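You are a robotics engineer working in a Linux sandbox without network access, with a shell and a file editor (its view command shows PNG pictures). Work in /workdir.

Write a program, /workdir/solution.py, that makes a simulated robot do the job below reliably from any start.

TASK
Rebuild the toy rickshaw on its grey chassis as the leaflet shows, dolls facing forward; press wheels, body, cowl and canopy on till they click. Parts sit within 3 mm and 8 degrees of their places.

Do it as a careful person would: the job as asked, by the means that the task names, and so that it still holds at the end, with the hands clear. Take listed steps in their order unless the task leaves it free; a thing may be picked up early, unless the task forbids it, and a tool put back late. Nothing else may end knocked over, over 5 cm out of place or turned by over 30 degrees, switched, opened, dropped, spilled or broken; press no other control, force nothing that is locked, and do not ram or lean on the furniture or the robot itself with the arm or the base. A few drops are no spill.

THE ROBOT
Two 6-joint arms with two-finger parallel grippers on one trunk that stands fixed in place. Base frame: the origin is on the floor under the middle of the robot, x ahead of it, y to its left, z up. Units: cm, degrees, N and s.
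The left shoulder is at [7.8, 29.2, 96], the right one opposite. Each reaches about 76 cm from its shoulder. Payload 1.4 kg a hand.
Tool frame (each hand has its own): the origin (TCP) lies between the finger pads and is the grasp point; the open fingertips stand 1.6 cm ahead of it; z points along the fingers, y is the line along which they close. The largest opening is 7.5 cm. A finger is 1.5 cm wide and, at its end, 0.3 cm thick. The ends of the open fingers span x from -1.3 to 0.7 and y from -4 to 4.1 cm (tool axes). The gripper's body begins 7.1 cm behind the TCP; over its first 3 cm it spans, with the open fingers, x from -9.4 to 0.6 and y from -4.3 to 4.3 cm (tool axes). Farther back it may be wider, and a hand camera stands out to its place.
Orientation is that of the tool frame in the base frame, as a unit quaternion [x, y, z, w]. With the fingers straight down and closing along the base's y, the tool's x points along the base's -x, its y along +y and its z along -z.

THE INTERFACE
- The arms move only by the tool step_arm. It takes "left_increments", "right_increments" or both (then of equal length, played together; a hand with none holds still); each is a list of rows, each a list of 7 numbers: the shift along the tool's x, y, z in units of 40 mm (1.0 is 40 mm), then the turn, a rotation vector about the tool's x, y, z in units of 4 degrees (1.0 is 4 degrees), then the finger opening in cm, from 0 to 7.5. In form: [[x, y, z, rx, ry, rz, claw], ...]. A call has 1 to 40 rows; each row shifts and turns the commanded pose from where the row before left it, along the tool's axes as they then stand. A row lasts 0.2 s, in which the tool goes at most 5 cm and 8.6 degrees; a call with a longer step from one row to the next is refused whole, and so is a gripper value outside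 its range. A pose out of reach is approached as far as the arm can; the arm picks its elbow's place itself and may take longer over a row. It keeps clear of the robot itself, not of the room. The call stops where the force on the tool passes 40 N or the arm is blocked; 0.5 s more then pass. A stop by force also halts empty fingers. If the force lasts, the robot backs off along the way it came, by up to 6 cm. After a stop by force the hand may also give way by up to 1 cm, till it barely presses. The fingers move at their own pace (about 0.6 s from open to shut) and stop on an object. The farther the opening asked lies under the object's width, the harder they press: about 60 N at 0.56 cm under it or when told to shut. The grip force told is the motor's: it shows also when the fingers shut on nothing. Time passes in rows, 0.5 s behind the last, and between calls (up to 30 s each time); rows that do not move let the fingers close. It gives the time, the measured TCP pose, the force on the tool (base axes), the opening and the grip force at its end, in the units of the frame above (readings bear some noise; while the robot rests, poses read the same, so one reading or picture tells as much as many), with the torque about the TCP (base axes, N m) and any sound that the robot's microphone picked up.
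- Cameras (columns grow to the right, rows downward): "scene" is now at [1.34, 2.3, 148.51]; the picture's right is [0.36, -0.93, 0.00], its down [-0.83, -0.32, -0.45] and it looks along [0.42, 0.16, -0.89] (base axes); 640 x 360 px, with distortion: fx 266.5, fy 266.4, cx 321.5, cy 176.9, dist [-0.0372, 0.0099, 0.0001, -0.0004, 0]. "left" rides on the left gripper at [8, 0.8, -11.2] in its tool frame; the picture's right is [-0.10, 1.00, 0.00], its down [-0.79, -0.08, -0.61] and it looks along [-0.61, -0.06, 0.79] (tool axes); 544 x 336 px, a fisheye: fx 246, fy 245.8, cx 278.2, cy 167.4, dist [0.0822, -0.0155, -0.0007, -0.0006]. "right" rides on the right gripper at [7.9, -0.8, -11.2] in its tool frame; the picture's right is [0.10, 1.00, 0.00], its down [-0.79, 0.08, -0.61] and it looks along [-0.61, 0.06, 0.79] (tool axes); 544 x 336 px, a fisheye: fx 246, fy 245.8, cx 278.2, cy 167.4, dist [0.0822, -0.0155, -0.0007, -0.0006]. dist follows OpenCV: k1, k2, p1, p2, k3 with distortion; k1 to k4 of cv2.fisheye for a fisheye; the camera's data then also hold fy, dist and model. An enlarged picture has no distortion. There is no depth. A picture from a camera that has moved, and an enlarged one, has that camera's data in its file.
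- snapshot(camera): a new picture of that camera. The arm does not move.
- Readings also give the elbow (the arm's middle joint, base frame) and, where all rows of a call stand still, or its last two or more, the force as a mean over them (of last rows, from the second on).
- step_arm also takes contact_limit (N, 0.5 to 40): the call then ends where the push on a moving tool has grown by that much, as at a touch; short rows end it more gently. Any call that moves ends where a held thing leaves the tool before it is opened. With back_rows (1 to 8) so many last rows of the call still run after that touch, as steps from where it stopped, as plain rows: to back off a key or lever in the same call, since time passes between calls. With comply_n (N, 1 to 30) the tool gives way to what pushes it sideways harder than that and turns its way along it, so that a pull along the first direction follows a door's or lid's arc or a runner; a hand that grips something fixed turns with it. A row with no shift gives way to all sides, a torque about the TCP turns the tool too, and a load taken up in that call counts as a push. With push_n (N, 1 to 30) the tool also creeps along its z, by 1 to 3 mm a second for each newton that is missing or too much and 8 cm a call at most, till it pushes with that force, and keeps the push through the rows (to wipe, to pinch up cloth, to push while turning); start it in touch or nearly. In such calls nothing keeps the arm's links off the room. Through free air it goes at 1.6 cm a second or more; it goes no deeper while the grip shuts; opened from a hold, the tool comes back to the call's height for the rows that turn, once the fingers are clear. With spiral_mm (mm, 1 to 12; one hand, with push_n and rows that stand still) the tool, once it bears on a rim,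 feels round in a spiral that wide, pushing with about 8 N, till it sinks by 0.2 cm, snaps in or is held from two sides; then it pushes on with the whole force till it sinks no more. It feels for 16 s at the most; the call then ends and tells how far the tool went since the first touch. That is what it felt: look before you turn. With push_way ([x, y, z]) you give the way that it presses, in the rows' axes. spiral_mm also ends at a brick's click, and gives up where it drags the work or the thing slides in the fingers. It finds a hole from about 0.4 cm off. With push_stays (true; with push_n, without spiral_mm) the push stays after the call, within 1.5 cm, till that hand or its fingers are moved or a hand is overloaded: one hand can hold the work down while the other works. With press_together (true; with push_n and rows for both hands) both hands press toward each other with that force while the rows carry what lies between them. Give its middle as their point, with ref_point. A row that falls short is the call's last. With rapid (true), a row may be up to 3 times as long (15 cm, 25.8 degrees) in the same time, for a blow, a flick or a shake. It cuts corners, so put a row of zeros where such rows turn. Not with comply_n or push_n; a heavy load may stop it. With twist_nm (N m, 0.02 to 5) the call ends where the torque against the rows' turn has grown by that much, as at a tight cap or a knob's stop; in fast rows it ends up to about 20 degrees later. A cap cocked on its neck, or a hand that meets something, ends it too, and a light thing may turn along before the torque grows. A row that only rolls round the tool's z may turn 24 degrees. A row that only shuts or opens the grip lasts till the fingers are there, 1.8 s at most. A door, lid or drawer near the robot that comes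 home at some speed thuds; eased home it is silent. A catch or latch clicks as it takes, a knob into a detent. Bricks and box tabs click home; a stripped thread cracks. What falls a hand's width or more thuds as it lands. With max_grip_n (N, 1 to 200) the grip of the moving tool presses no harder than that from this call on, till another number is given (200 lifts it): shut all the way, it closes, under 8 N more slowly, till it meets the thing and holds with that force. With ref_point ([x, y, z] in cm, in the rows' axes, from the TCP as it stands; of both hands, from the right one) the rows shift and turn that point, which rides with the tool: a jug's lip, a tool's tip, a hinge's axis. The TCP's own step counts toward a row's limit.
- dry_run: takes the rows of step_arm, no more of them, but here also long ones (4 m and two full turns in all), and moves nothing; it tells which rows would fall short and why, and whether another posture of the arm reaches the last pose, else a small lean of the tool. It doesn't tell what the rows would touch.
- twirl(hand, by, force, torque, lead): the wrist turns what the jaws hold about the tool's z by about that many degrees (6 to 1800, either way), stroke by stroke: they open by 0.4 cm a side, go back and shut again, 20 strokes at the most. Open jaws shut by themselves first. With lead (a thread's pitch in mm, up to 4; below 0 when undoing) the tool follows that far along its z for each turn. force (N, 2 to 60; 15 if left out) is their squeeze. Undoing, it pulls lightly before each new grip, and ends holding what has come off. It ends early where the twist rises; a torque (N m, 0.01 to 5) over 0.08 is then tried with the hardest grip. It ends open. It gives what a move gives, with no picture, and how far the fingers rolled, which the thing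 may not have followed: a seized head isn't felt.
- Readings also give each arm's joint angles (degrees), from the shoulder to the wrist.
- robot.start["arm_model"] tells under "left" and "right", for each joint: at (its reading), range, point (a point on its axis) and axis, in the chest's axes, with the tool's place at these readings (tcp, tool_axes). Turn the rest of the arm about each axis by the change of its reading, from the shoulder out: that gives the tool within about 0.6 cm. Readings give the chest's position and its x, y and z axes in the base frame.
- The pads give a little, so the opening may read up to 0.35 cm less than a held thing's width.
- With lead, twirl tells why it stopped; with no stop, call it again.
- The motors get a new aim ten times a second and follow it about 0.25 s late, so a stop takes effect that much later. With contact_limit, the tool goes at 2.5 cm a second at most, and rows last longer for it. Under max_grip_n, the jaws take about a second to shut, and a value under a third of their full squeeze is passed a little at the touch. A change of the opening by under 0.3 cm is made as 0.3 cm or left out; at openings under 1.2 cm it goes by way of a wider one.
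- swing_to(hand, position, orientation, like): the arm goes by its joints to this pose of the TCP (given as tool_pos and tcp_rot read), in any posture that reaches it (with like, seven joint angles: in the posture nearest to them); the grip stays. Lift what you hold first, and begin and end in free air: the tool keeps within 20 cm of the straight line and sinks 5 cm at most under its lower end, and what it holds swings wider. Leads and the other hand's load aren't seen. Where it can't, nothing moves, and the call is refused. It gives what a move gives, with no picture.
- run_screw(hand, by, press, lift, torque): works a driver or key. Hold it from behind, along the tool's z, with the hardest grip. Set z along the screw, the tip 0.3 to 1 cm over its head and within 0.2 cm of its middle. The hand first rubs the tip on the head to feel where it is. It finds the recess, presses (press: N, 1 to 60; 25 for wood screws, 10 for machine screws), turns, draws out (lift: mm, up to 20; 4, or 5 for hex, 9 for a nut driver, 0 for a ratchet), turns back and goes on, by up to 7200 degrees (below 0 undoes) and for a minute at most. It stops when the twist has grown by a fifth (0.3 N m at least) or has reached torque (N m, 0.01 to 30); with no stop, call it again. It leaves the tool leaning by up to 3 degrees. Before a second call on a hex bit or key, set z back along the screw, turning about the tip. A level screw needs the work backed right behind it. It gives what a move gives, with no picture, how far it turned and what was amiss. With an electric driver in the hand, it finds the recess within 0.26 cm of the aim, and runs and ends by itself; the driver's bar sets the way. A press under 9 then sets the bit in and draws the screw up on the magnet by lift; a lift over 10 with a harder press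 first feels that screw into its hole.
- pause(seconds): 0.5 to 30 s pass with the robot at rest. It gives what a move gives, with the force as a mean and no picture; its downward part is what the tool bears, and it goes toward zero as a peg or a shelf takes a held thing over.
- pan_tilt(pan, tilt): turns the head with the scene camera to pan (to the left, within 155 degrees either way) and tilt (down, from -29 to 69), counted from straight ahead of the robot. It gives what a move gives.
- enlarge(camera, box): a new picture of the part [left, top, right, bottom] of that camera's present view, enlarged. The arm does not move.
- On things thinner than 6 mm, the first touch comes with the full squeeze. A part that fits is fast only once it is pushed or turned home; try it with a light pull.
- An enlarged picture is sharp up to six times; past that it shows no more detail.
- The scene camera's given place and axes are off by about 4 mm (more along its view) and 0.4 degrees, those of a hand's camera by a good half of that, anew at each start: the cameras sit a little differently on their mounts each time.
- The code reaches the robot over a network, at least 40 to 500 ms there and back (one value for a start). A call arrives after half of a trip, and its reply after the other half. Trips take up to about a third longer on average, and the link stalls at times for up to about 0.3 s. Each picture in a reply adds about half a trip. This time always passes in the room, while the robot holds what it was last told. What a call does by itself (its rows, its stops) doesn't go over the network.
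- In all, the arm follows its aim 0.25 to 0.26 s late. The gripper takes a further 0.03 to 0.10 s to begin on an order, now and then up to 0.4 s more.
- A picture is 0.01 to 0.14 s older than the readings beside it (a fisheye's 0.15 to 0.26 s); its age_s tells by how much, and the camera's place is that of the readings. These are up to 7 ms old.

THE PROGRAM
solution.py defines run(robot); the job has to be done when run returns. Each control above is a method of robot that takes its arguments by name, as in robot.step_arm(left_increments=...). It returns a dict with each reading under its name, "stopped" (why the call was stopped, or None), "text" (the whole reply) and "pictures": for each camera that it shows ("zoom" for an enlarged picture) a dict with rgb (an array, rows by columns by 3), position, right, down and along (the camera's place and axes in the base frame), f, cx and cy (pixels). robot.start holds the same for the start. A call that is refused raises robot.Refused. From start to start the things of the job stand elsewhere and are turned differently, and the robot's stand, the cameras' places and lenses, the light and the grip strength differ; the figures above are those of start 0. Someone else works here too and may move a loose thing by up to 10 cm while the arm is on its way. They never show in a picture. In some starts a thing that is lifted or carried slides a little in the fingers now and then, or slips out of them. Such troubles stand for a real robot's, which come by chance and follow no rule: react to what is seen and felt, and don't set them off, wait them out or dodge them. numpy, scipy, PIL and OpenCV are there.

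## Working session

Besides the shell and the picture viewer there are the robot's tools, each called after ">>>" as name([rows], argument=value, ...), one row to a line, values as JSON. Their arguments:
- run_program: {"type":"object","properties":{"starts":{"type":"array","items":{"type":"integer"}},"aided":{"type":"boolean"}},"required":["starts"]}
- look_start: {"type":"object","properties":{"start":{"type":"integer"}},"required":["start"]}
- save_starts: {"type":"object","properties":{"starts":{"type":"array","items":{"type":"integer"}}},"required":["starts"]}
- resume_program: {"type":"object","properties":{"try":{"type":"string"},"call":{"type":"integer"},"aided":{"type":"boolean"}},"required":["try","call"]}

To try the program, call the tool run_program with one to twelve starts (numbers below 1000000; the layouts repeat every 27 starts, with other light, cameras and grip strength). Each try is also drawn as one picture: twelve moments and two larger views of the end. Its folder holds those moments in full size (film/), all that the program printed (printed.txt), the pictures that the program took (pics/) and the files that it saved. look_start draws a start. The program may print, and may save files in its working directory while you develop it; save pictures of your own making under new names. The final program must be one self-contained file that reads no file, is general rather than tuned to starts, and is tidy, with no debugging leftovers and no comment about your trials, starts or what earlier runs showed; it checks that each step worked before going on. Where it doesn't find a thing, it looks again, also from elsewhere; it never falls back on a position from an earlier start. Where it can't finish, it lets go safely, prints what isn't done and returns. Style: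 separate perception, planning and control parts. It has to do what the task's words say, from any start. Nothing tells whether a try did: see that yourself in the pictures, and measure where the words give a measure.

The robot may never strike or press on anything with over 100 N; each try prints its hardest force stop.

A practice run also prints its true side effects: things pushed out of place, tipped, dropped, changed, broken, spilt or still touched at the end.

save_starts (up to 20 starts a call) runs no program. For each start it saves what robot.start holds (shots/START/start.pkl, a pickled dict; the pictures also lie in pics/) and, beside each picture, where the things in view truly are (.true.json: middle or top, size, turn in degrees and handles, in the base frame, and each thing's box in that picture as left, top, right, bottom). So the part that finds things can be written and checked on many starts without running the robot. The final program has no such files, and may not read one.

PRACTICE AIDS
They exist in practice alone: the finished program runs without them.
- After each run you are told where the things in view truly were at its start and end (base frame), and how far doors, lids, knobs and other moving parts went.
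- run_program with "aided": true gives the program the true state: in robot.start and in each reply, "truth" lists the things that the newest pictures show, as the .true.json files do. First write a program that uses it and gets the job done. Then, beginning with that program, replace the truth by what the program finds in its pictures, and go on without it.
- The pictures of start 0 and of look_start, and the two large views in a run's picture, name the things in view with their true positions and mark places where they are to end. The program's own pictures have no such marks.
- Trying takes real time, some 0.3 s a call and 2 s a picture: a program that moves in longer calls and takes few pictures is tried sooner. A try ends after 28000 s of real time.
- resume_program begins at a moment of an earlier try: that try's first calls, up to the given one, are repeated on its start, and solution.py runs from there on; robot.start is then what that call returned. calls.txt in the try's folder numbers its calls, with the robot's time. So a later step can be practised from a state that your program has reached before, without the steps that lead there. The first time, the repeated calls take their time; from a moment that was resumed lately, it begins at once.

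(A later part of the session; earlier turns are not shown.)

```bash
cd /workdir; cat src/job.py exp/harness.py
```

```text
from collections import Counter
import numpy as np
from geo import *
from scout import *

DECK = 1.2
BODY_AT, COWL_AT, CANOPY_AT = shift(3.52, 0, DECK), shift(12.01, 0, DECK), shift(6.33, 0, DECK + 2.7)
WHEELS_AT = [shift(x, side * y, 0.7) @ turn("x", -90 * side) for x, y in ((2.82, 2.56), (14.73, 0.42)) for side in (1, -1)]
BODY_VIA, CANOPY_VIA = (np.array([shift(x, y, z) @ turn("x", roll) for x, y, z, roll in way]) for way in (
    [(0, 0.3, 1.5, 0), (0, 0.3, 1.25, 7), (0, -0.15, 1.25, 7), (0, -0.3, 0.98, 0)],
    [(-0.25, -0.22, 0.85, 0), (-0.25, -0.22, 0.53, 6), (-0.25, 0.15, 0.53, 6), (-0.25, 0.3, 0.27, 0), (0.12, 0.3, 0.27, 0)]))
MOUNTS = dict(  # for each part in the leaflet's order, what makes up its Seat
    body=("chassis", BODY_AT, (1.35, 0.8), True, 0, BODY_VIA),
    cowl=("chassis", COWL_AT, (0.8,), True),
    seat=("chassis", shift(8.89, 0, DECK), (0.73,), False),
    bench=("chassis", BODY_AT @ shift(-1.24, 0, 0.9), (2.3, 0.6), False, 0.2),
    handlebar=("chassis", COWL_AT @ shift(-0.9, 0, 2.68), (0.98,), False),
    driver=("seat", shift(z=1.99), (0.8,), False, 0.25),
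    passenger=("bench", shift(z=1.3), (0.8,), False, 0.3),
    canopy=("chassis", CANOPY_AT, (2.3, 0.65, 0.12), True, -0.25, CANOPY_VIA),
    suitcase=("chassis", CANOPY_AT @ shift(-1.75, 0, 5.61), (0.8,), False))
SPINNERS = "handlebar", "driver", "passenger"
PARTS = dict(chassis=CHASSIS, body=BODY, cowl=COWL, seat=SEAT, bench=BENCH, handlebar=HANDLEBAR, driver=DRIVER,
             passenger=PASSENGER, canopy=CANOPY, suitcase=SUITCASE)


class Job:
    """Builds the rickshaw in the leaflet's order."""

    def __init__(self, robot):
        self.rig = rig = Rig(robot)
        self.eyes = Eyes(rig)
        self.worker = Worker(rig, self.eyes)
        self.parts = {name: Thing(rig, name, shape) for name, shape in PARTS.items()}
        self.wheels = [Thing(rig, "wheel", WHEEL) for _ in WHEELS_AT]
        self.chassis = self.parts["chassis"]
        self.scout = Scout(rig, self.eyes, self.worker)
        self.stationed = False

    def steps_left(self):
        """What is still to do, in its order: a label, a method and its arguments."""
        rig, mounted = self.rig, sum(wheel not in self.rig.things for wheel in self.wheels)
        return [*[("look around", self.look_around)] * (rig.site is None),
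                *((f"mount wheel {n + 1}", self.mount_wheel, at) for n, at in enumerate(WHEELS_AT) if n >= mounted),
                *[("stand the chassis on its wheels", self.station)] * (not self.is_standing()),
                *((f"mount the {name}", self.mount, name) for name in MOUNTS if not self.is_mounted(name))]

    def is_standing(self):
        return self.stationed and not self.chassis.holder and self.chassis.pose[2, 2] > 0.95

    def seat_of(self, name):
        carrier, *rest = MOUNTS[name]
        return Seat(self.parts[carrier], *rest)

    def is_mounted(self, name):
        return self.parts[name] not in self.rig.things or self.seat_of(name).holds(self.parts[name])

    def run(self):
        tries = Counter()
        while self.steps_left() and tries[self.steps_left()[0][0]] < 7:
            label = self.steps_left()[0][0]
            tries[label] += 1
            self.attempt(label)
        self.finish()

    def attempt(self, label):
        try:
            for thing in self.rig.things:
                if not thing.found and self.rig.site is not None:
                    self.scout.find(thing)
            for _, action, *arguments in self.steps_left()[:1]:
                action(*arguments)
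        except Trouble as trouble:
            print(f"Trying to {label}: {trouble}")

    def finish(self):
        """Puts down what is still held, takes the hands away and tells how things stand."""
        left = [label for label, *_ in self.steps_left()]
        for hand in self.rig.hands:
            try:
                if hand.load:
                    self.worker.set_aside(hand.load)
                self.worker.go(hand, self.worker.parking(hand))
            except Trouble as trouble:
                print(f"Clearing the {hand.side} hand: {trouble}")
        print("Not done: " + ", ".join(left) if left else "The rickshaw is built.")

    def look_around(self):
        for hand in self.rig.hands:
            self.eyes.know_fingers(hand)
        self.scout.survey()
        self.choose_site()

    def choose_site(self):
        """Ranks the places for the vehicle, also by how many parts can be brought there without a new grasp."""
        places, costs = sites(self.rig, self.chassis)
        if not len(places):
            raise Trouble("there is no free place on the table")
        for name, (carrier, local, *_) in MOUNTS.items():
            thing = self.parts[name]
            if thing.found and thing.parent is self.rig.table and carrier == "chassis":
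                seats = places @ shift(-7.5, 0, 1.05) @ local @ turn("z", np.arange(0, 360, 360 / thing.shape.alike))[:, None]
                costs = costs + carrying_costs(self.rig, thing, seats).min(0)
        order = np.argsort(costs)[:60]
        self.rig.site = places[order[0]]
        return places[order], costs[order]

    def station(self):
        """Stands the vehicle on its wheels where both hands reach it."""
        places, costs = self.choose_site()
        rest = min((rest for rest, _ in self.chassis.shape.rests), key=lambda rest: -rest[2, 2])
        if not self.worker.lay(self.chassis, [(places @ rest, 2 * (costs - costs[0]))]):
            raise Trouble("the chassis can't be stood on its wheels")
        self.rig.site, self.stationed = pose(self.chassis.middle * [1, 1, 0] + self.rig.level * UP), True

    def merge(self, thing, seat):
        """A part that has clicked on is from now on a piece of the chassis."""
        self.chassis.shape = self.chassis.shape.joined(thing.shape, seat.local)
        self.rig.things.remove(thing)

    def mount_wheel(self, local):
        rig, worker, chassis = self.rig, self.worker, self.chassis
        seat = Seat(chassis, local, (0.8,), True, 0.4 * (abs(local[1, 3]) < 1))
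        loose = [wheel for wheel in self.wheels if wheel in rig.things]
        wheel = min(loose, key=lambda wheel: (not wheel.holder, not wheel.found, norm(wheel.middle - rig.site[:3, 3])))
        presser = rig.other(chassis.holder) if chassis.holder else rig.hands[
            distances_out(rig, np.array([wheel.middle for wheel in loose])).sum(1).argmin()]
        holder = rig.other(presser)
        for _ in range(3):
            worker.fetch(chassis, lambda hand, grasps: holding_costs(grasps, local) + (0 if hand is holder else np.inf))
            worker.fetch(wheel, lambda hand, grasps: pressing_costs(grasps) + (0 if hand is presser else np.inf))
            if chassis.holder:
                break
        else:
            raise Trouble("the chassis and a wheel can't be held at once")
        options = []
        for spin in turn("z", np.arange(0, 360, 30) - heading(inv(wheel.local)[:3, 1])):
            holding, pressing = inv(local @ spin) @ inv(chassis.local), inv(wheel.local)
            gap = gap_between(hand_spheres(pressing, presser.width + 0.8), hand_spheres(holding, holder.width))
            found = gap > 0.4 and meeting(rig, (holder, holding, holder.width), (presser, shift(z=1) @ pressing, presser.width), 45, 4)
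            if found:
                options.append((found[0] + penalty(gap, 1.2, 0.4) + 3 * (local @ spin @ pressing)[0, 1] ** 2, spin, found[1] @ holding))
        if not options:
            wheel.failures.append((presser, inv(wheel.local)))
            worker.set_aside(wheel)
            raise Trouble("the hands can't meet")
        _, spin, holding = min(options, key=lambda option: option[0])
        seat = seat._replace(local=local @ spin)
        worker.go(holder, holding, still=3)
        worker.may_have_slid(chassis)
        worker.check_hold(chassis)
        worker.insert(wheel, seat)
        self.merge(wheel, seat)

    def mount(self, name):
        rig, worker, thing, seat = self.rig, self.worker, self.parts[name], self.seat_of(name)
        seats, depths = [seat._replace(local=seat.local @ turn("z", spin)) for spin in (0, 180)[:thing.shape.alike]], seat.depths
        hand = worker.fetch(thing, lambda hand, grasps: np.min([mounting_costs(hand, thing, grasps, seat) for seat in seats], 0))
        held = present_grasp(thing)
        seat = min(seats, key=lambda seat: mounting_costs(hand, thing, held, seat)[0])
        worker.go(hand, seat.above(depths[0] + 2.5) @ held.pose[0], still=1)
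        tools = seat.pose @ pose(np.outer([0, depths[0] + 1.6], UP)) @ held.pose[0]
        point, watcher = apply(seat.pose, 0.8 * UP), rig.other(hand)
        own = unit((point - apply(tools[0], hand.camera.local[:3, 3])) * [1, 1, 0])
        points = apply(seat.above(depths[-1]), thing.shape.corners[::1 + len(thing.shape.corners) // 16])
        screens = [(hand.tool.shape, shift(z=depths[-1]) @ tools[0]), *((part.shape, part.pose) for part in self.chassis.members)]
        worker.view(watcher, point, lambda sights: 5 * ((sights @ own) ** 2 + sights[:, 2] ** 2) + 6 * hidden(points, sights, screens),
                    keep_off=np.vstack(arm_spheres(hand, tools, hand.solve(tools)[0], hand.width + SPARE, hand.load_spheres())))
        if not any(self.eyes.measure(who, self.chassis.members, self.chassis.middle, 10)[0] for who in (watcher, hand)):
            self.chassis.found = False
            raise Trouble("the chassis is not where it was")
        worker.insert(thing, seat)
        if seat.clicks:
            self.merge(thing, seat)
        else:
            self.check_seat(thing, seat, [hand, watcher])

    def check_seat(self, thing, seat, hands):
        """Sees how a part sits that has just been let go, and whether the other loose ones have kept their places."""
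        others = [part for part in self.chassis.members if part not in (thing, *self.worker.carriers(seat))]
        thing.loosen(spread(0.1, 2, pose(thing.shape.middle)))
        for part in others:
            part.loosen(spread(0.02, (0.5, 0.5, 7 if part.name in SPINNERS else 1)))
        thing.found = any(self.worker.look_at_seat(hands, thing, seat, others))
        if not seat.holds(thing):
            raise Trouble(f"the {thing.name} does not sit right")
        self.rig.belief.tell(seat.carrier, thing, seat.local, (0.04, 0.04, 0.02), (0.7, 0.7, 60))


def holding_costs(grasps, wheel_at):
    """How well grasps of the chassis suit the pressing on of a wheel."""
    tools, costs = grasps.pose, np.full(len(grasps.pose), np.inf)
    fit = np.flatnonzero((np.abs(tools[:, 2, 2]) > 0.8) & (np.abs(tools[:, 1, 1]) > 0.95))
    spheres = hand_spheres(tools[fit], grasps.width[fit])
    gaps = np.min([WHEEL.gap(wheel_at @ shift(z=height), spheres) for height in (0, 1, 2, 3)], 0)
    axle = apply(inv(tools[fit]), wheel_at[:3, 3])
    costs[fit] = penalty(gaps, 0.8, 0.25) + 2 * penalty(-norm(axle - UP), -2, -4.5) + 2 * (axle[:, 0] < 0) + 12 * (1 - np.abs(tools[fit, 2, 2]))
    return costs


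def pressing_costs(grasps):
    """How well grasps of a wheel suit pressing it on: from the spokes' side, with the fingers short of its back."""
    clear = lowest(hand_spheres(grasps.pose, grasps.width)) > 0.02
    return np.where(clear & (lean(grasps.pose) < 50), (lean(grasps.pose) / 22) ** 2, np.inf)


def carrying_costs(rig, thing, seats):
    """What it costs, beyond the cheapest grasp, to bring a thing straight from where it lies to each seat."""
    grasps, totals, least = grasps_of(thing.shape), [], np.inf
    for hand in rig.hands:
        costs = visit_costs(hand, thing.shape, grasps, thing.pose[None])[0] + grasps.cost
        best = np.argsort(costs)[:40]
        tools = seats[..., None, :, :] @ grasps.pose[best]
        totals.append((costs[best] + reach_cost(hand, tools, shift(z=3) @ tools, tools @ shift(z=-3.5))).min(-1))
        least = min(least, costs.min())
    return np.minimum(np.min(totals, 0) - least, Ways.PUT) if np.isfinite(least) else np.zeros(seats.shape[:-2])


def mounting_costs(hand, thing, grasps, seat):
    """How well grasps suit bringing a part down on its seat."""
    tools = seat.pose @ grasps.pose
    costs = reach_cost(hand, tools, shift(z=seat.depths[0] + 1.6) @ tools, tools @ shift(z=-3.5))
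    costs = np.where(lean(tools) < 80, costs + (lean(tools) / (25 if seat.clicks else 45)) ** 2, np.inf)
    return Room(hand, [thing], alone=True).crowding(costs, tools, grasps.width)
"""dev only: logging, checkpoints and truth-based stand-ins around the job"""
import sys,pickle,os,time,re,traceback
os.environ['OMP_NUM_THREADS']='1'; os.environ['OPENBLAS_NUM_THREADS']='1'
sys.path.insert(0,'/workdir/src'); sys.path.insert(0,'/workdir/exp')
import job as J, eyes as E, steps as S, rig as R
from job import *
from fake import inform,layout,NAMES,true_pose
np.set_printoptions(precision=2,suppress=True,linewidth=200)
F={}; NOW={'cap':1e9}
def say(*a):
    if 'log' not in F: F['log']=open('log.txt','a')
    print(*a,file=F['log'],flush=True)
def tw(t): x=pose_twist(t); return np.r_[x[:3],np.degrees(x[3:])]
def start_no(): return int(re.search(r'start(\d+)',os.getcwd())[1])
def N(): return NOW['robot'].n
class Enough(BaseException): pass
class Counting:
    def __init__(s,robot,n=0): s.r=robot; s.start=robot.start; s.n=n; s.Refused=robot.Refused; s.truth=None; NOW['robot']=s
    def __getattr__(s,k):
        if k.startswith('__'): raise AttributeError(k)
        def f(**a):
            if s.n>=NOW['cap']: raise Enough()
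            r=getattr(s.r,k)(**a); s.n+=1; s.last=r
            if r.get('pictures'): s.truth=r.get('truth')
            with open('raw.pkl','ab') as g: pickle.dump((s.n,k,a,{x:v for x,v in r.items() if x not in('pictures','truth','arm_model')}),g)
            if 'out of reach' in r.get('text',''): say('   SHORT',s.n,r['text'][r['text'].index('out of reach'):][:200].split('\n')[0])
            if r.get('stopped'): say('   STOP',s.n,r['stopped'][:150])
            if k=='pause': say('   PAUSE',s.n)
            if r.get('heard'): say('   SOUND',s.n,r['heard'])
            return r
        return f
def truth_of(th):
    T=[t for t in NOW['robot'].truth or [] if NAMES.get(t['name'])==th.name]
    return min(T,key=lambda t:norm(t['centre']-th.middle)) if T else None
def name_of(rig,th): return getattr(th,'name',None) or 'tool_'+[h.side for h in rig.hands if h.tool is th][0]
def wrapm(cls,k,before=None,after=None):
    g=getattr(cls,k)
    def f(self,*a,**kw):
        if before: before(self,*a,**kw)
        r=g(self,*a,**kw)
        if after: after(self,r,*a,**kw)
        return r
    setattr(cls,k,f)
def note(rig,hand,things):
    v=inv(hand.camera.pose)
    d=dict(n=N(),side=hand.side,camera=hand.camera.pose,things=[rig.scenery.index(t) for t in things if t in rig.scenery],placed=[(name_of(rig,t),v@t.pose) for t in rig.scenery],widths={h.side:h.width for h in rig.hands},merged=list(NOW['job'].merged),truth=NOW['robot'].truth,guess=NOW.pop('guess',None))
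    with open('views.pkl','ab') as f: pickle.dump(d,f)
def instrument():
    fit0=Eyes.fit
    def fit(self,*a,**k): r=fit0(self,*a,**k); NOW.setdefault('fits',[]).append(r); return r
    Eyes.fit=fit
    take0=Eyes.take_in
    def take_in(self,picture,hand,th,*a,**k):
        NOW['fits']=[]; m=pose(th.shape.middle); before=inv(hand.camera.pose)@th.pose@m
        NOW.setdefault('guess',{})[name_of(self.rig,th)]=(before@inv(m),self.rig.belief.doubt(hand.camera,th))
        r=take0(self,picture,hand,th,*a,**k); fs=NOW['fits']
        say(f'    see {N()} {hand.side[0]} {name_of(self.rig,th)}','' if r else 'hidden' if r is None else 'MISSED','ag',*[f'{f.agreement:.2f}' for f in fs],f'ext {fs[0].extent:.0f} sur {fs[0].surprise:.1f}' if fs else '',tw(inv(before)@inv(hand.camera.pose)@th.pose@m))
        return r
    Eyes.take_in=take_in
    wrapm(Eyes,'measure',after=lambda s,r,hand,things,*a,**k:note(s.rig,hand,things))
    for k in('take','put','hand_over'):
        wrapm(Worker,k,before=lambda s,th,st,k=k:say(' ',k,N(),th.name,st.hand.side,'w',round(st.width,2),'at',apply(st.grasp,(0,0,1.52)),'z',st.grasp[:3,2],'x',st.grasp[:3,0],'' if st.place is None else st.place[:3,3]))
    wrapm(Hand,'grip',after=lambda h,r,w,**k:say('    grip',N(),h.side,round(w,2),'->',h.width,h.rig.reply[h.side+'_gripper_force'],h.force))
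    wrapm(Worker,'view',after=lambda s,r,h,*a,**k:say('    view',N(),h.side,r,h.camera.pose[:3,3]))
    wrapm(Hand,'creep',after=lambda h,r,goal,*a,**k:r or say('    BLOCKED',N(),h.side,tw(inv(goal)@h.tool.pose),h.force))
    def pushing(s,th,seat,*a): NOW['push']=(th,seat,th.holder.force); say('    push',N(),th.name,'off',tw(inv(seat.pose)@th.pose))
    wrapm(Worker,'push_home',before=pushing,after=lambda s,r,th,seat,*a:(NOW.pop('push'),say('    pushed',N(),r)))
    def drove(rig,r,*a,**k):
        if 'push' in NOW:
            th,seat,f0=NOW['push']
            if th.holder: say('      ',N(),tw(inv(seat.pose)@th.pose),'F',(th.holder.force-f0)@seat.pose[:3,:3])
    wrapm(Rig,'drive',after=drove)
    wrapm(Job,'merge',before=lambda s,th,seat:s.merged.append((th.name,seat.local)))
    def settled(s,th,seat):
        a,b=truth_of(th),truth_of(s.chassis); say('  SEATED',N(),th.name,'seen',tw(inv(seat.pose)@th.pose),'truth',a and (a['centre'],a['yaw'],a['tilt']),b and (b['centre'],b['yaw'],b['tilt']),
          'rel',apply(inv(true_pose(b,CHASSIS)),true_pose(a,th.shape)[:3,3]) if a and b and b['tilt']<3 else '')
    wrapm(Job,'merge',before=settled)
    cs=Job.check_seat
    def check_seat(s,th,seat,*a):
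        try: cs(s,th,seat,*a)
        finally: settled(s,th,seat)
    Job.check_seat=check_seat
    def attempt(s,label,*a): save(s,label.replace(' ','_'))
    wrapm(Job,'attempt',before=attempt)
    J.print=lambda *a:say('PRINT',N(),*a)
def save(job,tag):
    r=job.rig.robot; job.rig.robot=None; job.n=r.n; reply=job.rig.reply; job.rig.reply={k:v for k,v in reply.items() if k!='pictures'}
    pickle.dump(job,open(f'state_{r.n}.pkl','wb')); job.rig.robot=r; job.rig.reply=reply; say('CHECKPOINT',tag,'call',r.n,'clock',reply['clock'],'cpu',round(time.process_time()))
def shape_of(name,merged=()):
    sh={**PARTS,'wheel':WHEEL,'white':TRAY,'cream':TRAY,'tray':TRAY,'leaflet':LEAFLET,'block':BLOCK}[name]
    if name=='chassis':
        for n,local in merged: sh=sh.joined(shape_of(n),local)
    return sh
def restore(robot,path):
    job=pickle.load(open(path,'rb')); job.rig.robot=Counting(robot,job.n); NOW['job']=job
    job.rig.__dict__.setdefault('fences',[])
    for h in job.rig.hands: h.tool.__dict__.setdefault('lag',0.)
    for t in job.rig.things: t.shape=shape_of(t.name,job.merged)
    return job
def cheat():
    def survey(self):
        inform(NOW['job'],layout(start_no()%27))
    def find(self,th):
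        rig=self.rig; W=NOW['job'].worker
        for h in sorted(rig.hands,key=lambda h:h.load is not None):
            W.view(h,th.middle*[1,1,0]+rig.level*UP,lambda s:3*(1+s[:,2]),(30,36)); h.picture(); t=truth_of(th)
            if t:
                say('  CHEAT find',t); th.place(rig.table,inv(rig.table.pose)@true_pose(t,PARTS.get(th.name,WHEEL)),spread(.3,4)); th.found=True; return
        raise Trouble('not found')
    Scout.survey,Scout.find=survey,find
def main(robot,aided=True,state=None,cap=900):
    NOW['cap']=cap
    import cv2; cv2.setNumThreads(1)
    instrument()
    if aided: cheat()
    if state: job=restore(robot,state)
    else: job=NOW['job']=Job(Counting(robot)); job.merged=[]
    try: job.run()
    except Enough: say('PRINT',N(),'ENOUGH')
    except Exception: say(traceback.format_exc()); raise
    say('END',N(),job.rig.reply['clock'],round(time.process_time()))
def raws(run):
    out={}
    with open(run+'/raw.pkl','rb') as f:
        while True:
            try: n,k,a,r=pickle.load(f); out[n]=(k,a,r)
            except EOFError: return out
```

```bash
cd /workdir; sed -n 1,250p src/plan.py
```

```text
import functools
from collections import namedtuple
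import numpy as np
from scipy.spatial import cKDTree
from scipy.spatial.distance import cdist
from geo import *
from parts import *


def _hand_spheres():
    """Spheres (x, y, z, radius) in the tool frame that stand for the shut hand, and how each moves as it opens."""
    sections, rows = np.array(FINGER_SECTIONS)[::-1], []
    for z in (1.48, 1.25, 0.95, 0.6, 0.2, -0.25, -0.8, -1.4, -2.1, -2.9, -3.8, -4.8, -5.9):
        xf, a, b, xb, c, d = (np.interp(z, sections[:, 0], column) for column in sections.T[1:])
        for s in np.linspace(0, 1, 4 if z > 0.9 else 6):
            inner, outer = a + s * (c - a), b + s * (d - b)
            radius = (outer - inner) / 2
            x = xf - 0.7 * radius + s * (xb - xf + 1.4 * radius)
            rows += [(x, side * (inner + radius), z, radius - 0.03 * min(z, 0), side / 2) for side in (-1, 1)]
    rows += [(x, y, -7.9, 1.9, 0) for x in np.linspace(-8.2, -0.5, 4) for y in np.linspace(-4.2, 4.2, 5)]
    rows += [(x, 0, -12.2, 1.5, 0) for x in (0, 2, 4, 6)]
    rows = np.array([*rows, (8.75, 0, -12.2, 3.0, 0), (-4.4, 0, -12.5, 4.0, 0), (-4.4, 0, -17, 5.0, 0)])
    return rows[:, :4], np.outer(rows[:, 4], (0, 1, 0, 0))


HAND, OPENING = _hand_spheres()


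def moved(t, spheres):
    points = apply(t, spheres[..., :3])
    return np.concatenate([points, np.broadcast_to(spheres[..., 3:], (*points.shape[:-1], 1))], -1)


def hand_spheres(tools, width):
    return moved(tools, HAND + np.multiply.outer(width, OPENING))


def arm_spheres(hand, tools, joints, width, load=None):
    """Spheres in the room for an arm with its hand and the spheres that ride in it."""
    axes = hand.chain.forward(joints)[1]
    links = np.stack([axes[..., a, :] + s * (axes[..., a + 1, :] - axes[..., a, :])
                      for a in (1, 2) for s in (0.25, 0.5, 0.75, 1)], -2)
    links = np.concatenate([links, np.full_like(links[..., :1], 5.5)], -1)
    return np.concatenate([hand_spheres(tools, width), links, *([] if load is None else [moved(tools, load)])], -2)


def lowest(spheres):
    return (spheres[..., 2] - spheres[..., 3]).min(-1)


def gap_between(spheres, others):
    """The gap between each of some sets of spheres and one other set."""
    flat = spheres.reshape(-1, 4)
    gaps = np.full(len(flat), 9.0)
    low, high = others[:, :3].min(0) - 13, others[:, :3].max(0) + 13
    near = np.all((flat[:, :3] > low) & (flat[:, :3] < high), 1)
    gaps[near] = (cdist(flat[near, :3], others[:, :3]) - others[:, 3]).min(1) - flat[near, 3]
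    return gaps.reshape(spheres.shape[:-1]).min(-1)


def in_batches(function, tools, widths):
    widths = np.broadcast_to(widths, len(tools))
    return np.concatenate([[], *(function(tools[i:i + 100], widths[i:i + 100]) for i in range(0, len(tools), 100))])


def penalty(room, ample, least):
    """The cost of having so much room: none if it is ample, endless under the least."""
    return np.where(room < least, np.inf, 4 * np.clip((ample - room) / (ample - least), 0, 1) ** 2)


def reach_cost(hand, tools, *others):
    """How awkward it is for a hand to reach tool poses, and with each the poses that go with it."""
    return penalty(np.min([hand.solve(t)[1] for t in (tools, *others)], 0), 20, 3)


class Room:
    """What a hand has to keep clear of, as things stand now; with `alone`, the other arm is thought away."""

    def __init__(self, hand, ignore=(), alone=False):
        rig, mate = hand.rig, hand.rig.other(hand)
        self.hand, self.level = hand, rig.level
        self.placed = [(thing.shape, thing.pose) for thing in rig.things if thing.found and thing not in ignore
                       and thing.holder is not hand and not (alone and thing.holder)]
        self.placed += [(BASE_PLATE, np.eye(4)), (MAST, np.eye(4)), *rig.fences]
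        self.mate = None if alone else arm_spheres(mate, mate.tool.pose, mate.joints, mate.width)
        self.load = hand.load_spheres()

    def gaps(self, tools, width, load=None, table=True):
        """The least clearance of the arm at each pose, up to 2 cm."""
        return self.clearances(tools, width, load, table).min(0)

    def clearances(self, tools, width, load=None, table=True):
        """How far the arm is at each pose from the things, and from the other arm."""
        spheres = arm_spheres(self.hand, tools, self.hand.solve(tools)[0], width, load)
        flat = spheres[..., :3].reshape(-1, 3)
        low, high = flat.min(0), flat.max(0)
        gaps = [shape.gap(t, spheres) for shape, t in self.placed
                if norm(apply(t, shape.middle) - np.clip(apply(t, shape.middle), low, high)) < shape.reach + 7]
        gaps.append(np.minimum(lowest(spheres) - self.level + (0 if table else 0.7), 2))
        return np.array([np.min(gaps, 0), gaps[-1] + 9 if self.mate is None else gap_between(spheres, self.mate)])

    def crowding(self, costs, tools, widths):
        """Adds to the finite costs of grasping at tool poses what the nearness of things costs."""
        costs, open_ = costs.copy(), np.flatnonzero(np.isfinite(costs))
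        gaps = functools.partial(self.gaps, table=False)
        added = penalty(in_batches(gaps, tools[open_], widths[open_] + SPARE), 0.7, 0.02)
        tight = open_[added > 3]
        added[added > 3] = 3 + penalty(in_batches(gaps, tools[tight], widths[tight] + TIGHT), 0.7, -0.03)
        costs[open_] += added
        return costs

    def opening(self, tool, width):
        """How wide the fingers may open about something of this width."""
        return min(7.5, width + np.clip(SPARE + 2 * self.gaps(tool, width + SPARE, table=False) - 0.4, TIGHT, SPARE))

    def route(self, goal, width, berth=3.5):
        """Poses that lead to `goal` clear of everything, and by so much of the other arm; or None."""
        hand = self.hand
        start, (end, leeway) = hand.joints, hand.solve(goal)
        if leeway < 0:
            return None
        ends = hand.chain.pose(np.array([start, end]))
        tight, low = self.clearances(ends, width, self.load), self.heights(ends, width)
        for vias in self._detours(start, end):
            corners = [start, *vias, end]
            poses = hand.chain.pose(np.vstack([np.linspace(a, b, 2 + int(np.abs(b - a) @ [1, 1, 0.8, 0.5, 0.4, 0.3] / 3))[1:]
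                                               for a, b in zip(corners, corners[1:])]))
            away = cdist(poses[:, :3, 3], ends[:, :3, 3]) + angle_between(poses[:, None], ends) / 20
            needs = np.minimum([[1.5], [berth]], np.min(tight[:, None] - 0.1 + 0.2 * away, 2))
            cruising = np.minimum(5, np.min(low - 2 + 0.5 * cdist(poses[:, :2, 3], ends[:, :2, 3]), 1))
            if np.all(self.heights(poses, width) > cruising) and all(
                    np.all(self.clearances(poses[::stride], width, self.load) >= needs[:, ::stride]) for stride in (6, 1)):
                return [*poses[:-1], goal]
        return None

    def heights(self, tools, width):
        """How far the hand and its load are over the table."""
        spheres = [hand_spheres(tools, width), *([] if self.load is None else [moved(tools, self.load)])]
        return lowest(np.concatenate(spheres, -2)) - self.level

    def raised(self, joints, height):
        """Joint angles with the tool higher up, and nearer to the shoulder where it has to be."""
        t = self.hand.chain.pose(joints)
        inward = unit((self.hand.chain.base - t[:3, 3]) * [1, 1, 0])
        found, leeway = self.hand.solve(pose(np.outer([0, 2, 5, 9, 14], inward) + height * UP) @ t)
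        return found[np.argmax(leeway > 1)] if leeway.max() > 1 else joints

    def drawn_back(self, joints, distance):
        found, leeway = self.hand.solve(self.hand.chain.pose(joints) @ shift(z=-distance))
        return found if leeway > 1 else joints

    def _detours(self, start, end):
        yield []
        for way in (3, 7, 14):
            for aside in (self.raised, self.drawn_back):
                first, last = aside(start, way), aside(end, way)
                yield from ([first], [last], [first, last])
        random = np.random.default_rng(0)
        for _ in range(80):
            first, last = (random.choice([self.raised, self.drawn_back])(q, random.uniform(2, 14)) for q in (start, end))
            middle = first + (last - first) * random.uniform(0, 1, 6) + random.normal(0, 1, 6) * [15, 0, 0, 0, 10, 20]
            middle = self.raised(middle + [0, -random.uniform(0, 30), 0, 0, 0, 0], random.uniform(0, 8))
            if self.hand.chain.leeway(middle) > 2:
                yield [first, middle, last]


Grasps = namedtuple("Grasps", "pose width cost")  # tool poses in a thing's frame, with what belongs to each
SPARE, TIGHT = 1.0, 0.45  # by how much the fingers open wider than what they take, with room and without
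PAD_GIVE = 0.09  # by how much the opening reads less than what is gripped
PAD_POINTS = [(0.25, 1.34, 5.0), (0.27, 1.22, 2.0), (-0.1, 1.22, 2.5), (0, 1.05, 1.0), (-0.12, 0.62, 0.3), (-0.25, 0.17, 0.0)]


@functools.lru_cache(maxsize=32)
def grasps_of(shape):
    """Every way to close the fingers on a shape's pinches without touching it elsewhere."""
    poses, widths, costs = [], [], []
    for middle, axis, width, cost in shape.pinches:
        for sign in (1, -1):
            closing = sign * direction(axis)
            first = pose(middle, frame_along(-UP if abs(closing[2]) < 0.5 else (1, 0, 0), closing))
            for x, z, shallowness in PAD_POINTS:
                poses += list(first @ turn("y", np.arange(0, 360, 9)) @ shift(-x, 0, -z))
                widths += [width] * 40
                costs += [cost + shallowness] * 40
    poses, widths, costs = np.array(poses), np.array(widths), np.array(costs)
    free = in_batches(lambda tools, width: shape.gap(np.eye(4), hand_spheres(tools, width + 0.4)), poses, widths) > 0.05
    return Grasps(poses[free], widths[free], costs[free])


def present_grasp(thing):
    """The grasp in which a thing is held. It can be kept, but not be taken anew."""
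    return Grasps(inv(thing.local)[None], np.array([thing.holder.width + PAD_GIVE]), np.array([np.inf]))


def lean(tools):
    """By how many degrees tools point away from straight down."""
    return angle_to(tools[..., :3, 2], -UP)


def visit_costs(hand, shape, grasps, places):
    """For each place and grasp, how awkward it is to have the hand there. At all places the shape lies alike."""
    support = apply(places[0], shape.corners)[:, 2].min()
    least = np.where(np.isfinite(grasps.cost), 0.04, -0.15)
    clear = np.flatnonzero(lowest(hand_spheres(places[0] @ grasps.pose, grasps.width + SPARE)) > support + least)
    costs = np.full((len(places), len(grasps.pose)), np.inf)
    for row, place in zip(costs, places):
        tools = place @ grasps.pose[clear]
        row[clear] = reach_cost(hand, tools, tools @ shift(z=-3), shift(z=2.5) @ tools) + (lean(tools) / 40) ** 2
    return costs


Step = namedtuple("Step", "kind hand grasp width place")


class Ways:
    """Finds the cheapest chain of takes, puts and handovers that ends in a grasp fit for a purpose.
    `purpose(hand, grasps)` gives each grasp's cost for it. A state is a hand together with a grasp."""

    PUT, PASS = 6.0, 16.0

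    def __init__(self, rig, thing, purpose, hands):
        self.rig, self.thing, self.hands = rig, thing, hands
        self.spin, self.holder = thing.free_spin(), thing.holder
        self.grasps = grasps_of(thing.shape)._replace(pose=self.spin @ grasps_of(thing.shape).pose)
        if self.holder:
            self.grasps = Grasps(*map(np.concatenate, zip(self.grasps, present_grasp(thing))))
        self.count = len(self.grasps.pose)
        self.grip_costs = np.concatenate([self.grasps.cost + thing.misses(hand, self.grasps.pose) for hand in hands])
        self.end_costs = np.concatenate([purpose(hand, self.grasps) for hand in hands])
        self.rooms = [Room(hand, thing.members, alone=True) for hand in hands]
        self.places, self.place_costs, self.visits = np.zeros((0, 4, 4)), np.zeros(0), np.zeros((0, len(self.grip_costs)))
        self.handy, self.passes, self.checked = [], None, set()
        if self.holder:
            self.start = np.full(len(self.grip_costs), np.inf)
            self.start[(hands.index(self.holder) + 1) * self.count - 1] = 0
        else:
            self.start = self._crowded(thing.pose, self._visits(thing.pose[None])[0]) + self.grip_costs

    def next_step(self):
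        """What to do now; None if there is no way."""
        for widen, good_enough in ((None, self.PUT + 3), (self._add_places, self.PASS + 12), (self._add_passes, np.inf)):
            if widen:
                widen()
            cost, states, vias = self._cheapest()
            while cost < good_enough and not self._confirm(states, vias):
                cost, states, vias = self._cheapest()
            if cost < good_enough:
                self.cost, self.plan = cost, (states, vias)
                if not self.holder or not vias:
                    return self._step("keep" if self.holder else "take", states[0])
```

```bash
cd /workdir; sed -n 250,460p src/plan.py
```

```text
                    return self._step("keep" if self.holder else "take", states[0])
                if vias[0] >= 0:
                    return self._step("put", states[0], self.places[vias[0]])
                return self._step("pass", states[1], self._meeting(*states[:2]))
        return None

    def _step(self, kind, state, place=None):
        hand, grasp = divmod(state, self.count)
        return Step(kind, self.hands[hand], self.grasps.pose[grasp], self.grasps.width[grasp], place)

    def _visits(self, places):
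        return np.hstack([visit_costs(hand, self.thing.shape, self.grasps, places) for hand in self.hands])

    def _crowded(self, place, costs):
        return np.concatenate([room.crowding(part, place @ self.grasps.pose, self.grasps.width)
                               for room, part in zip(self.rooms, costs.reshape(len(self.hands), -1))])

    def _add_places(self):
        for rest, steadiness in self.thing.shape.rests:
            places, costs = free_places(self.rig, self.thing, rest @ inv(self.spin)) if steadiness >= 8 else ([], [])
            if len(places):
                self.places, self.visits = np.r_[self.places, places], np.r_[self.visits, self._visits(places)]
                self.place_costs = np.r_[self.place_costs, costs + self.PUT + penalty(steadiness, 18, 8) / 2]

    def _add_passes(self):
        if len(self.hands) == 2:
            firm = np.flatnonzero(self.grasps.cost < 3.5)
            self.handy = np.union1d(np.random.default_rng(0).permutation(firm)[:500], [self.count - 1])
            along = self.grasps.pose[self.handy, :3, 2]
            self.passes = np.where(along @ along.T < 0.3, self.PASS, np.inf)

    def _cheapest(self):
        """The cost, the states, and between them the places (-1 for a handover) of the best way, as far as known."""
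        costs, trail, best, everyone = self.start, [], (np.inf, [], []), np.arange(len(self.start))
        for _ in range(4):
            states, vias = [int(np.argmin(costs + self.end_costs))], []
            if (costs + self.end_costs)[states[0]] < best[0]:
                cost = (costs + self.end_costs)[states[0]]
                for before, via in trail[::-1]:
                    states, vias = [int(before[states[0]]), *states], [int(via[states[0]]), *vias]
                best = cost, states, vias
            if not len(self.places) or costs.min() + self.PUT >= best[0]:
                break
            putting = self.visits + costs
            taking = self.visits + (putting.min(1) + self.place_costs)[:, None]
            via = taking.argmin(0)
            before, reached = putting.argmin(1)[via], taking[via, everyone]
            for giver in range(2 if len(self.handy) else 0):
                givers, takers = self.handy + giver * self.count, self.handy + (1 - giver) * self.count
                passing = self.passes + costs[givers, None]
                better = passing.min(0) < reached[takers]
                takers = takers[better]
                reached[takers], before[takers], via[takers] = passing.min(0)[better], givers[passing.argmin(0)[better]], -1
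            costs = reached + self.grip_costs
            trail.append((before, via))
        return best

    def _confirm(self, states, vias):
        """Looks closer at the first leg that was only thought to be free; tells whether all of them were known."""
        for giver, taker, via in zip(states, states[1:], vias):
            if via >= 0:
                if via not in self.checked:
                    self.checked.add(via)
                    self.visits[via] = self._crowded(self.places[via], self.visits[via])
                    return False
                continue
            pair = np.searchsorted(self.handy, [giver % self.count, taker % self.count])
            for grasp in pair:
                if (grasp,) not in self.checked:
                    self.checked.add((grasp,))
                    open_ = np.flatnonzero(np.isfinite(self.passes[grasp]))
                    poses, widths, _ = (column[self.handy] for column in self.grasps)
                    gaps = gripper(round(widths[grasp] + 0.4, 1)).gap(poses[grasp], hand_spheres(poses[open_], widths[open_] + 0.5))
                    self.passes[grasp, open_] = self.passes[open_, grasp] = self.PASS + 2 * penalty(gaps, 0.9, 0.15)
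                    return False
            if self._meeting(giver, taker) is None:
                self.passes[tuple(pair)] = np.inf
                return False
        return True

    def _meeting(self, *states):
        middle = pose(self.thing.shape.middle)
        sides = [(step.hand, inv(middle) @ step.grasp, step.width + SPARE) for step in (self._step(None, s) for s in states)]
        found = meeting(self.rig, *sides, 180, self.thing.shape.reach)
        return None if found is None else found[1] @ inv(middle)


def meeting(rig, first, second, slant, reach):
    """A place over the table where two hands can work on one thing, and its cost. Each side is a hand, its tool's
    pose in the frame that is sought, and its opening. That frame's z slants by so many degrees at most."""
    random, count = np.random.default_rng(0), 12000
    turns = turn("z", random.uniform(0, 360, count))
    turns = turns @ turn("x", np.degrees(np.arccos(random.uniform(np.cos(np.radians(slant)), 1, count))))
    turns = turns @ turn("z", random.uniform(0, 360, count))
    offsets = random.uniform((-4, -10, 3), (12, 10, 24), (count, 3))
    frames = pose(rig.site[:3, 3] + offsets) @ turns
    costs = offsets[:, 2] / 4 + norm(offsets[:, :2]) / 8 + 2 * (angle_to(frames[:, :3, 2], UP) / slant) ** 2
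    for hand, tool, _ in (first, second):
        frames, costs = frames[np.isfinite(costs)], costs[np.isfinite(costs)]
        costs = costs + 2 * penalty(np.min([hand.solve(frames @ tool @ shift(z=z))[1] for z in (0, -4)], 0), 25, 7)
    order = np.argsort(costs)[:min(120, np.isfinite(costs).sum())]
    ball = np.array([[0, 0, 0, reach]])
    for batch in (order[start:start + 15] for start in range(0, len(order), 15)):
        gaps = [Room(hand, alone=True).gaps(frames[batch] @ tool, width, moved(inv(tool), ball)) for hand, tool, width in (first, second)]
        for index in batch[np.min(gaps, 0) > 1.8]:
            arms = [arm_spheres(hand, frames[index] @ tool, hand.solve(frames[index] @ tool)[0], width)
                    for hand, tool, width in (first, second)]
            if min(gap_between(a[a[:, 3] > 1.4], b) for a, b in (arms, arms[::-1])) > 0.8:
                return costs[index], frames[index]
    return None


SIGHTS = np.array([turn("z", azimuth) @ turn("y", 90 + dip) for dip in (12, 24, 36, 50, 65, 85)
                   for azimuth in range(0, 360, 15 if dip < 60 else 40)])


def viewpoints(hand, point, wish, distances, room):
    """Free poses of the tool from which its camera sees a point past the fingers, the best first.
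    `wish(directions)` tells what each direction of sight costs; the later distances cost more."""
    sights, axes = SIGHTS[:, :3, 2], (SIGHTS @ (turn("z", np.arange(0, 360, 24)) @ turn("y", 21))[:, None])[..., :3, :3]
    tools = pose(point - np.multiply.outer(distances, sights)[:, None] - axes @ hand.camera.local[:3, 3], axes)
    joints, leeway = hand.solve(tools)
    costs = wish(sights) + penalty(leeway, 15, 3) + np.abs(joints - hand.joints) @ [1, 1, 0.7, 0.5, 0.5, 0.3] / 80
    costs += penalty(tools[..., 0, 3] - hand.chain.base[0], 20, 10)
    costs, tools = (costs + 1.2 * np.arange(len(distances))[:, None, None]).ravel(), tools.reshape(-1, 4, 4)
    order = np.argsort(costs)[:min(1500, np.isfinite(costs).sum())]
    for batch in (order[start:start + 40] for start in range(0, len(order), 40)):
        yield from tools[batch[room.gaps(tools[batch], hand.width, room.load) > 1.7]]


def hidden(points, sights, placed):
    """For each direction of sight, the share of some points that shapes at their poses would hide."""
    lines = points[:, None] - np.multiply.outer(np.arange(1.0, 14, 0.7), sights).transpose(1, 0, 2)[:, None]
    lines = np.concatenate([lines, np.full_like(lines[..., :1], 0.2)], -1)
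    return np.mean(np.min([shape.gap(t, lines, 0.1) for shape, t in placed], 0) < 0, 1)


def likeliest_aim(misses):
    """By how much a seat most likely lies beside where it is seen, given the places at which a part has missed it."""
    spots = np.stack(np.meshgrid(*[np.linspace(-0.4, 0.4, 33)] * 2), -1).reshape(-1, 2)
    hits = np.exp(-(cdist(spots, np.vstack([spots, *misses])) / 0.13) ** 2)
    odds = np.exp(-0.5 * (norm(spots) / 0.15) ** 2) * np.prod(1 - 0.85 * hits[:, len(spots):], 1)
    return spots[np.argmax(odds @ hits[:, :len(spots)])]


GROUND = np.stack(np.meshgrid(np.arange(14.0, 100), np.arange(-65.0, 95), indexing="ij"), -1)


def on_ground(chart, points):
    """Looks points up in a chart that has a value for each point of the ground."""
    cells = np.clip(np.rint(points[..., :2] - GROUND[0, 0]).astype(int), 0, np.array(chart.shape) - 1)
    return chart[cells[..., 0], cells[..., 1]]


def free_room(rig, ignore):
    """Charts of how far the table's edge or the nearest thing is, and of where a tray is."""
    points, room, on_tray = np.dstack([GROUND, np.full(rig.ground.shape, rig.level)]), rig.ground, np.zeros(rig.ground.shape, bool)
    for thing in rig.things:
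        if thing.found and not thing.holder and thing not in ignore:
            if thing.shape.reach < 15:
                gaps = cKDTree(apply(thing.pose, thing.shape.skin[:, :3])[:, :2]).query(GROUND)[0] - 0.5
            else:
                beyond = np.abs(apply(inv(thing.pose), points)[..., :2]) - thing.shape.high[:2]
                gaps = norm(np.maximum(beyond, 0))
                if thing.shape is TRAY:
                    on_tray |= gaps == 0
                    gaps = np.maximum(gaps, -beyond.max(-1) - 0.8)
            room = np.minimum(room, gaps)
    return room, on_tray


def distances_out(rig, points):
    """How far points lie from each arm's base, along the table."""
    return np.array([norm((points - hand.chain.base)[..., :2]) for hand in rig.hands])


def free_frames(rig, thing, size, trays):
    """Level frames on the table or a tray, by spot and heading, and the room about a footprint of this half size."""
    room, on_tray = free_room(rig, thing.members)
    spots = GROUND[(room > size.min() + 1) & (trays | ~on_tray)]
    spots = np.column_stack([spots, rig.level + TRAY_FLOOR * on_ground(on_tray, spots)])
    spots = spots[distances_out(rig, spots).min(0) < 56]
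    frames = pose(spots)[:, None] @ turn("z", np.arange(0, 360, 20))
    footprint = np.stack(np.meshgrid(*(np.linspace(-s, s, int(s / 1.3) + 2) for s in size), 0), -1).reshape(-1, 3)
    return frames, on_ground(room, apply(frames, footprint)).min(-1)


def free_places(rig, thing, rest):
    """Where a thing can be laid in a rest, and the costs: for each heading, a place for both hands and one for each."""
    frames, room = free_frames(rig, thing, np.abs(apply(rest, thing.shape.corners)[:, :2]).max(0), True)
    stretch = np.maximum(np.abs(distances_out(rig, frames[..., :3, 3]) - 40) - 4, 0) / 3
    costs = penalty(room, 5, 1.2) + norm((frames - rig.site)[..., :3, 3]) / 30
    best = np.zeros(costs.shape, bool)
    for each in (*stretch, stretch.max(0)) if len(frames) else ():
        best[(costs + each).argmin(0), np.arange(costs.shape[1])] = True
    best &= np.isfinite(costs)
    return frames[best] @ rest, costs[best]


def sites(rig, chassis):
    """Level poses on the bare table for the middle of the vehicle, some for each heading, and their costs."""
    frames, room = free_frames(rig, chassis, np.array([8.2, 3.7]), False)
    distances = distances_out(rig, frames[..., :3, 3])
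    costs = 2 * penalty(room, 7, 1.5) + (np.maximum(distances - 46, 0) + np.maximum(34 - distances, 0)).sum(0) / 2
    best = np.isfinite(costs) & (np.argsort(np.argsort(costs, 0), 0) < 8)
    return frames[best], costs[best]
```

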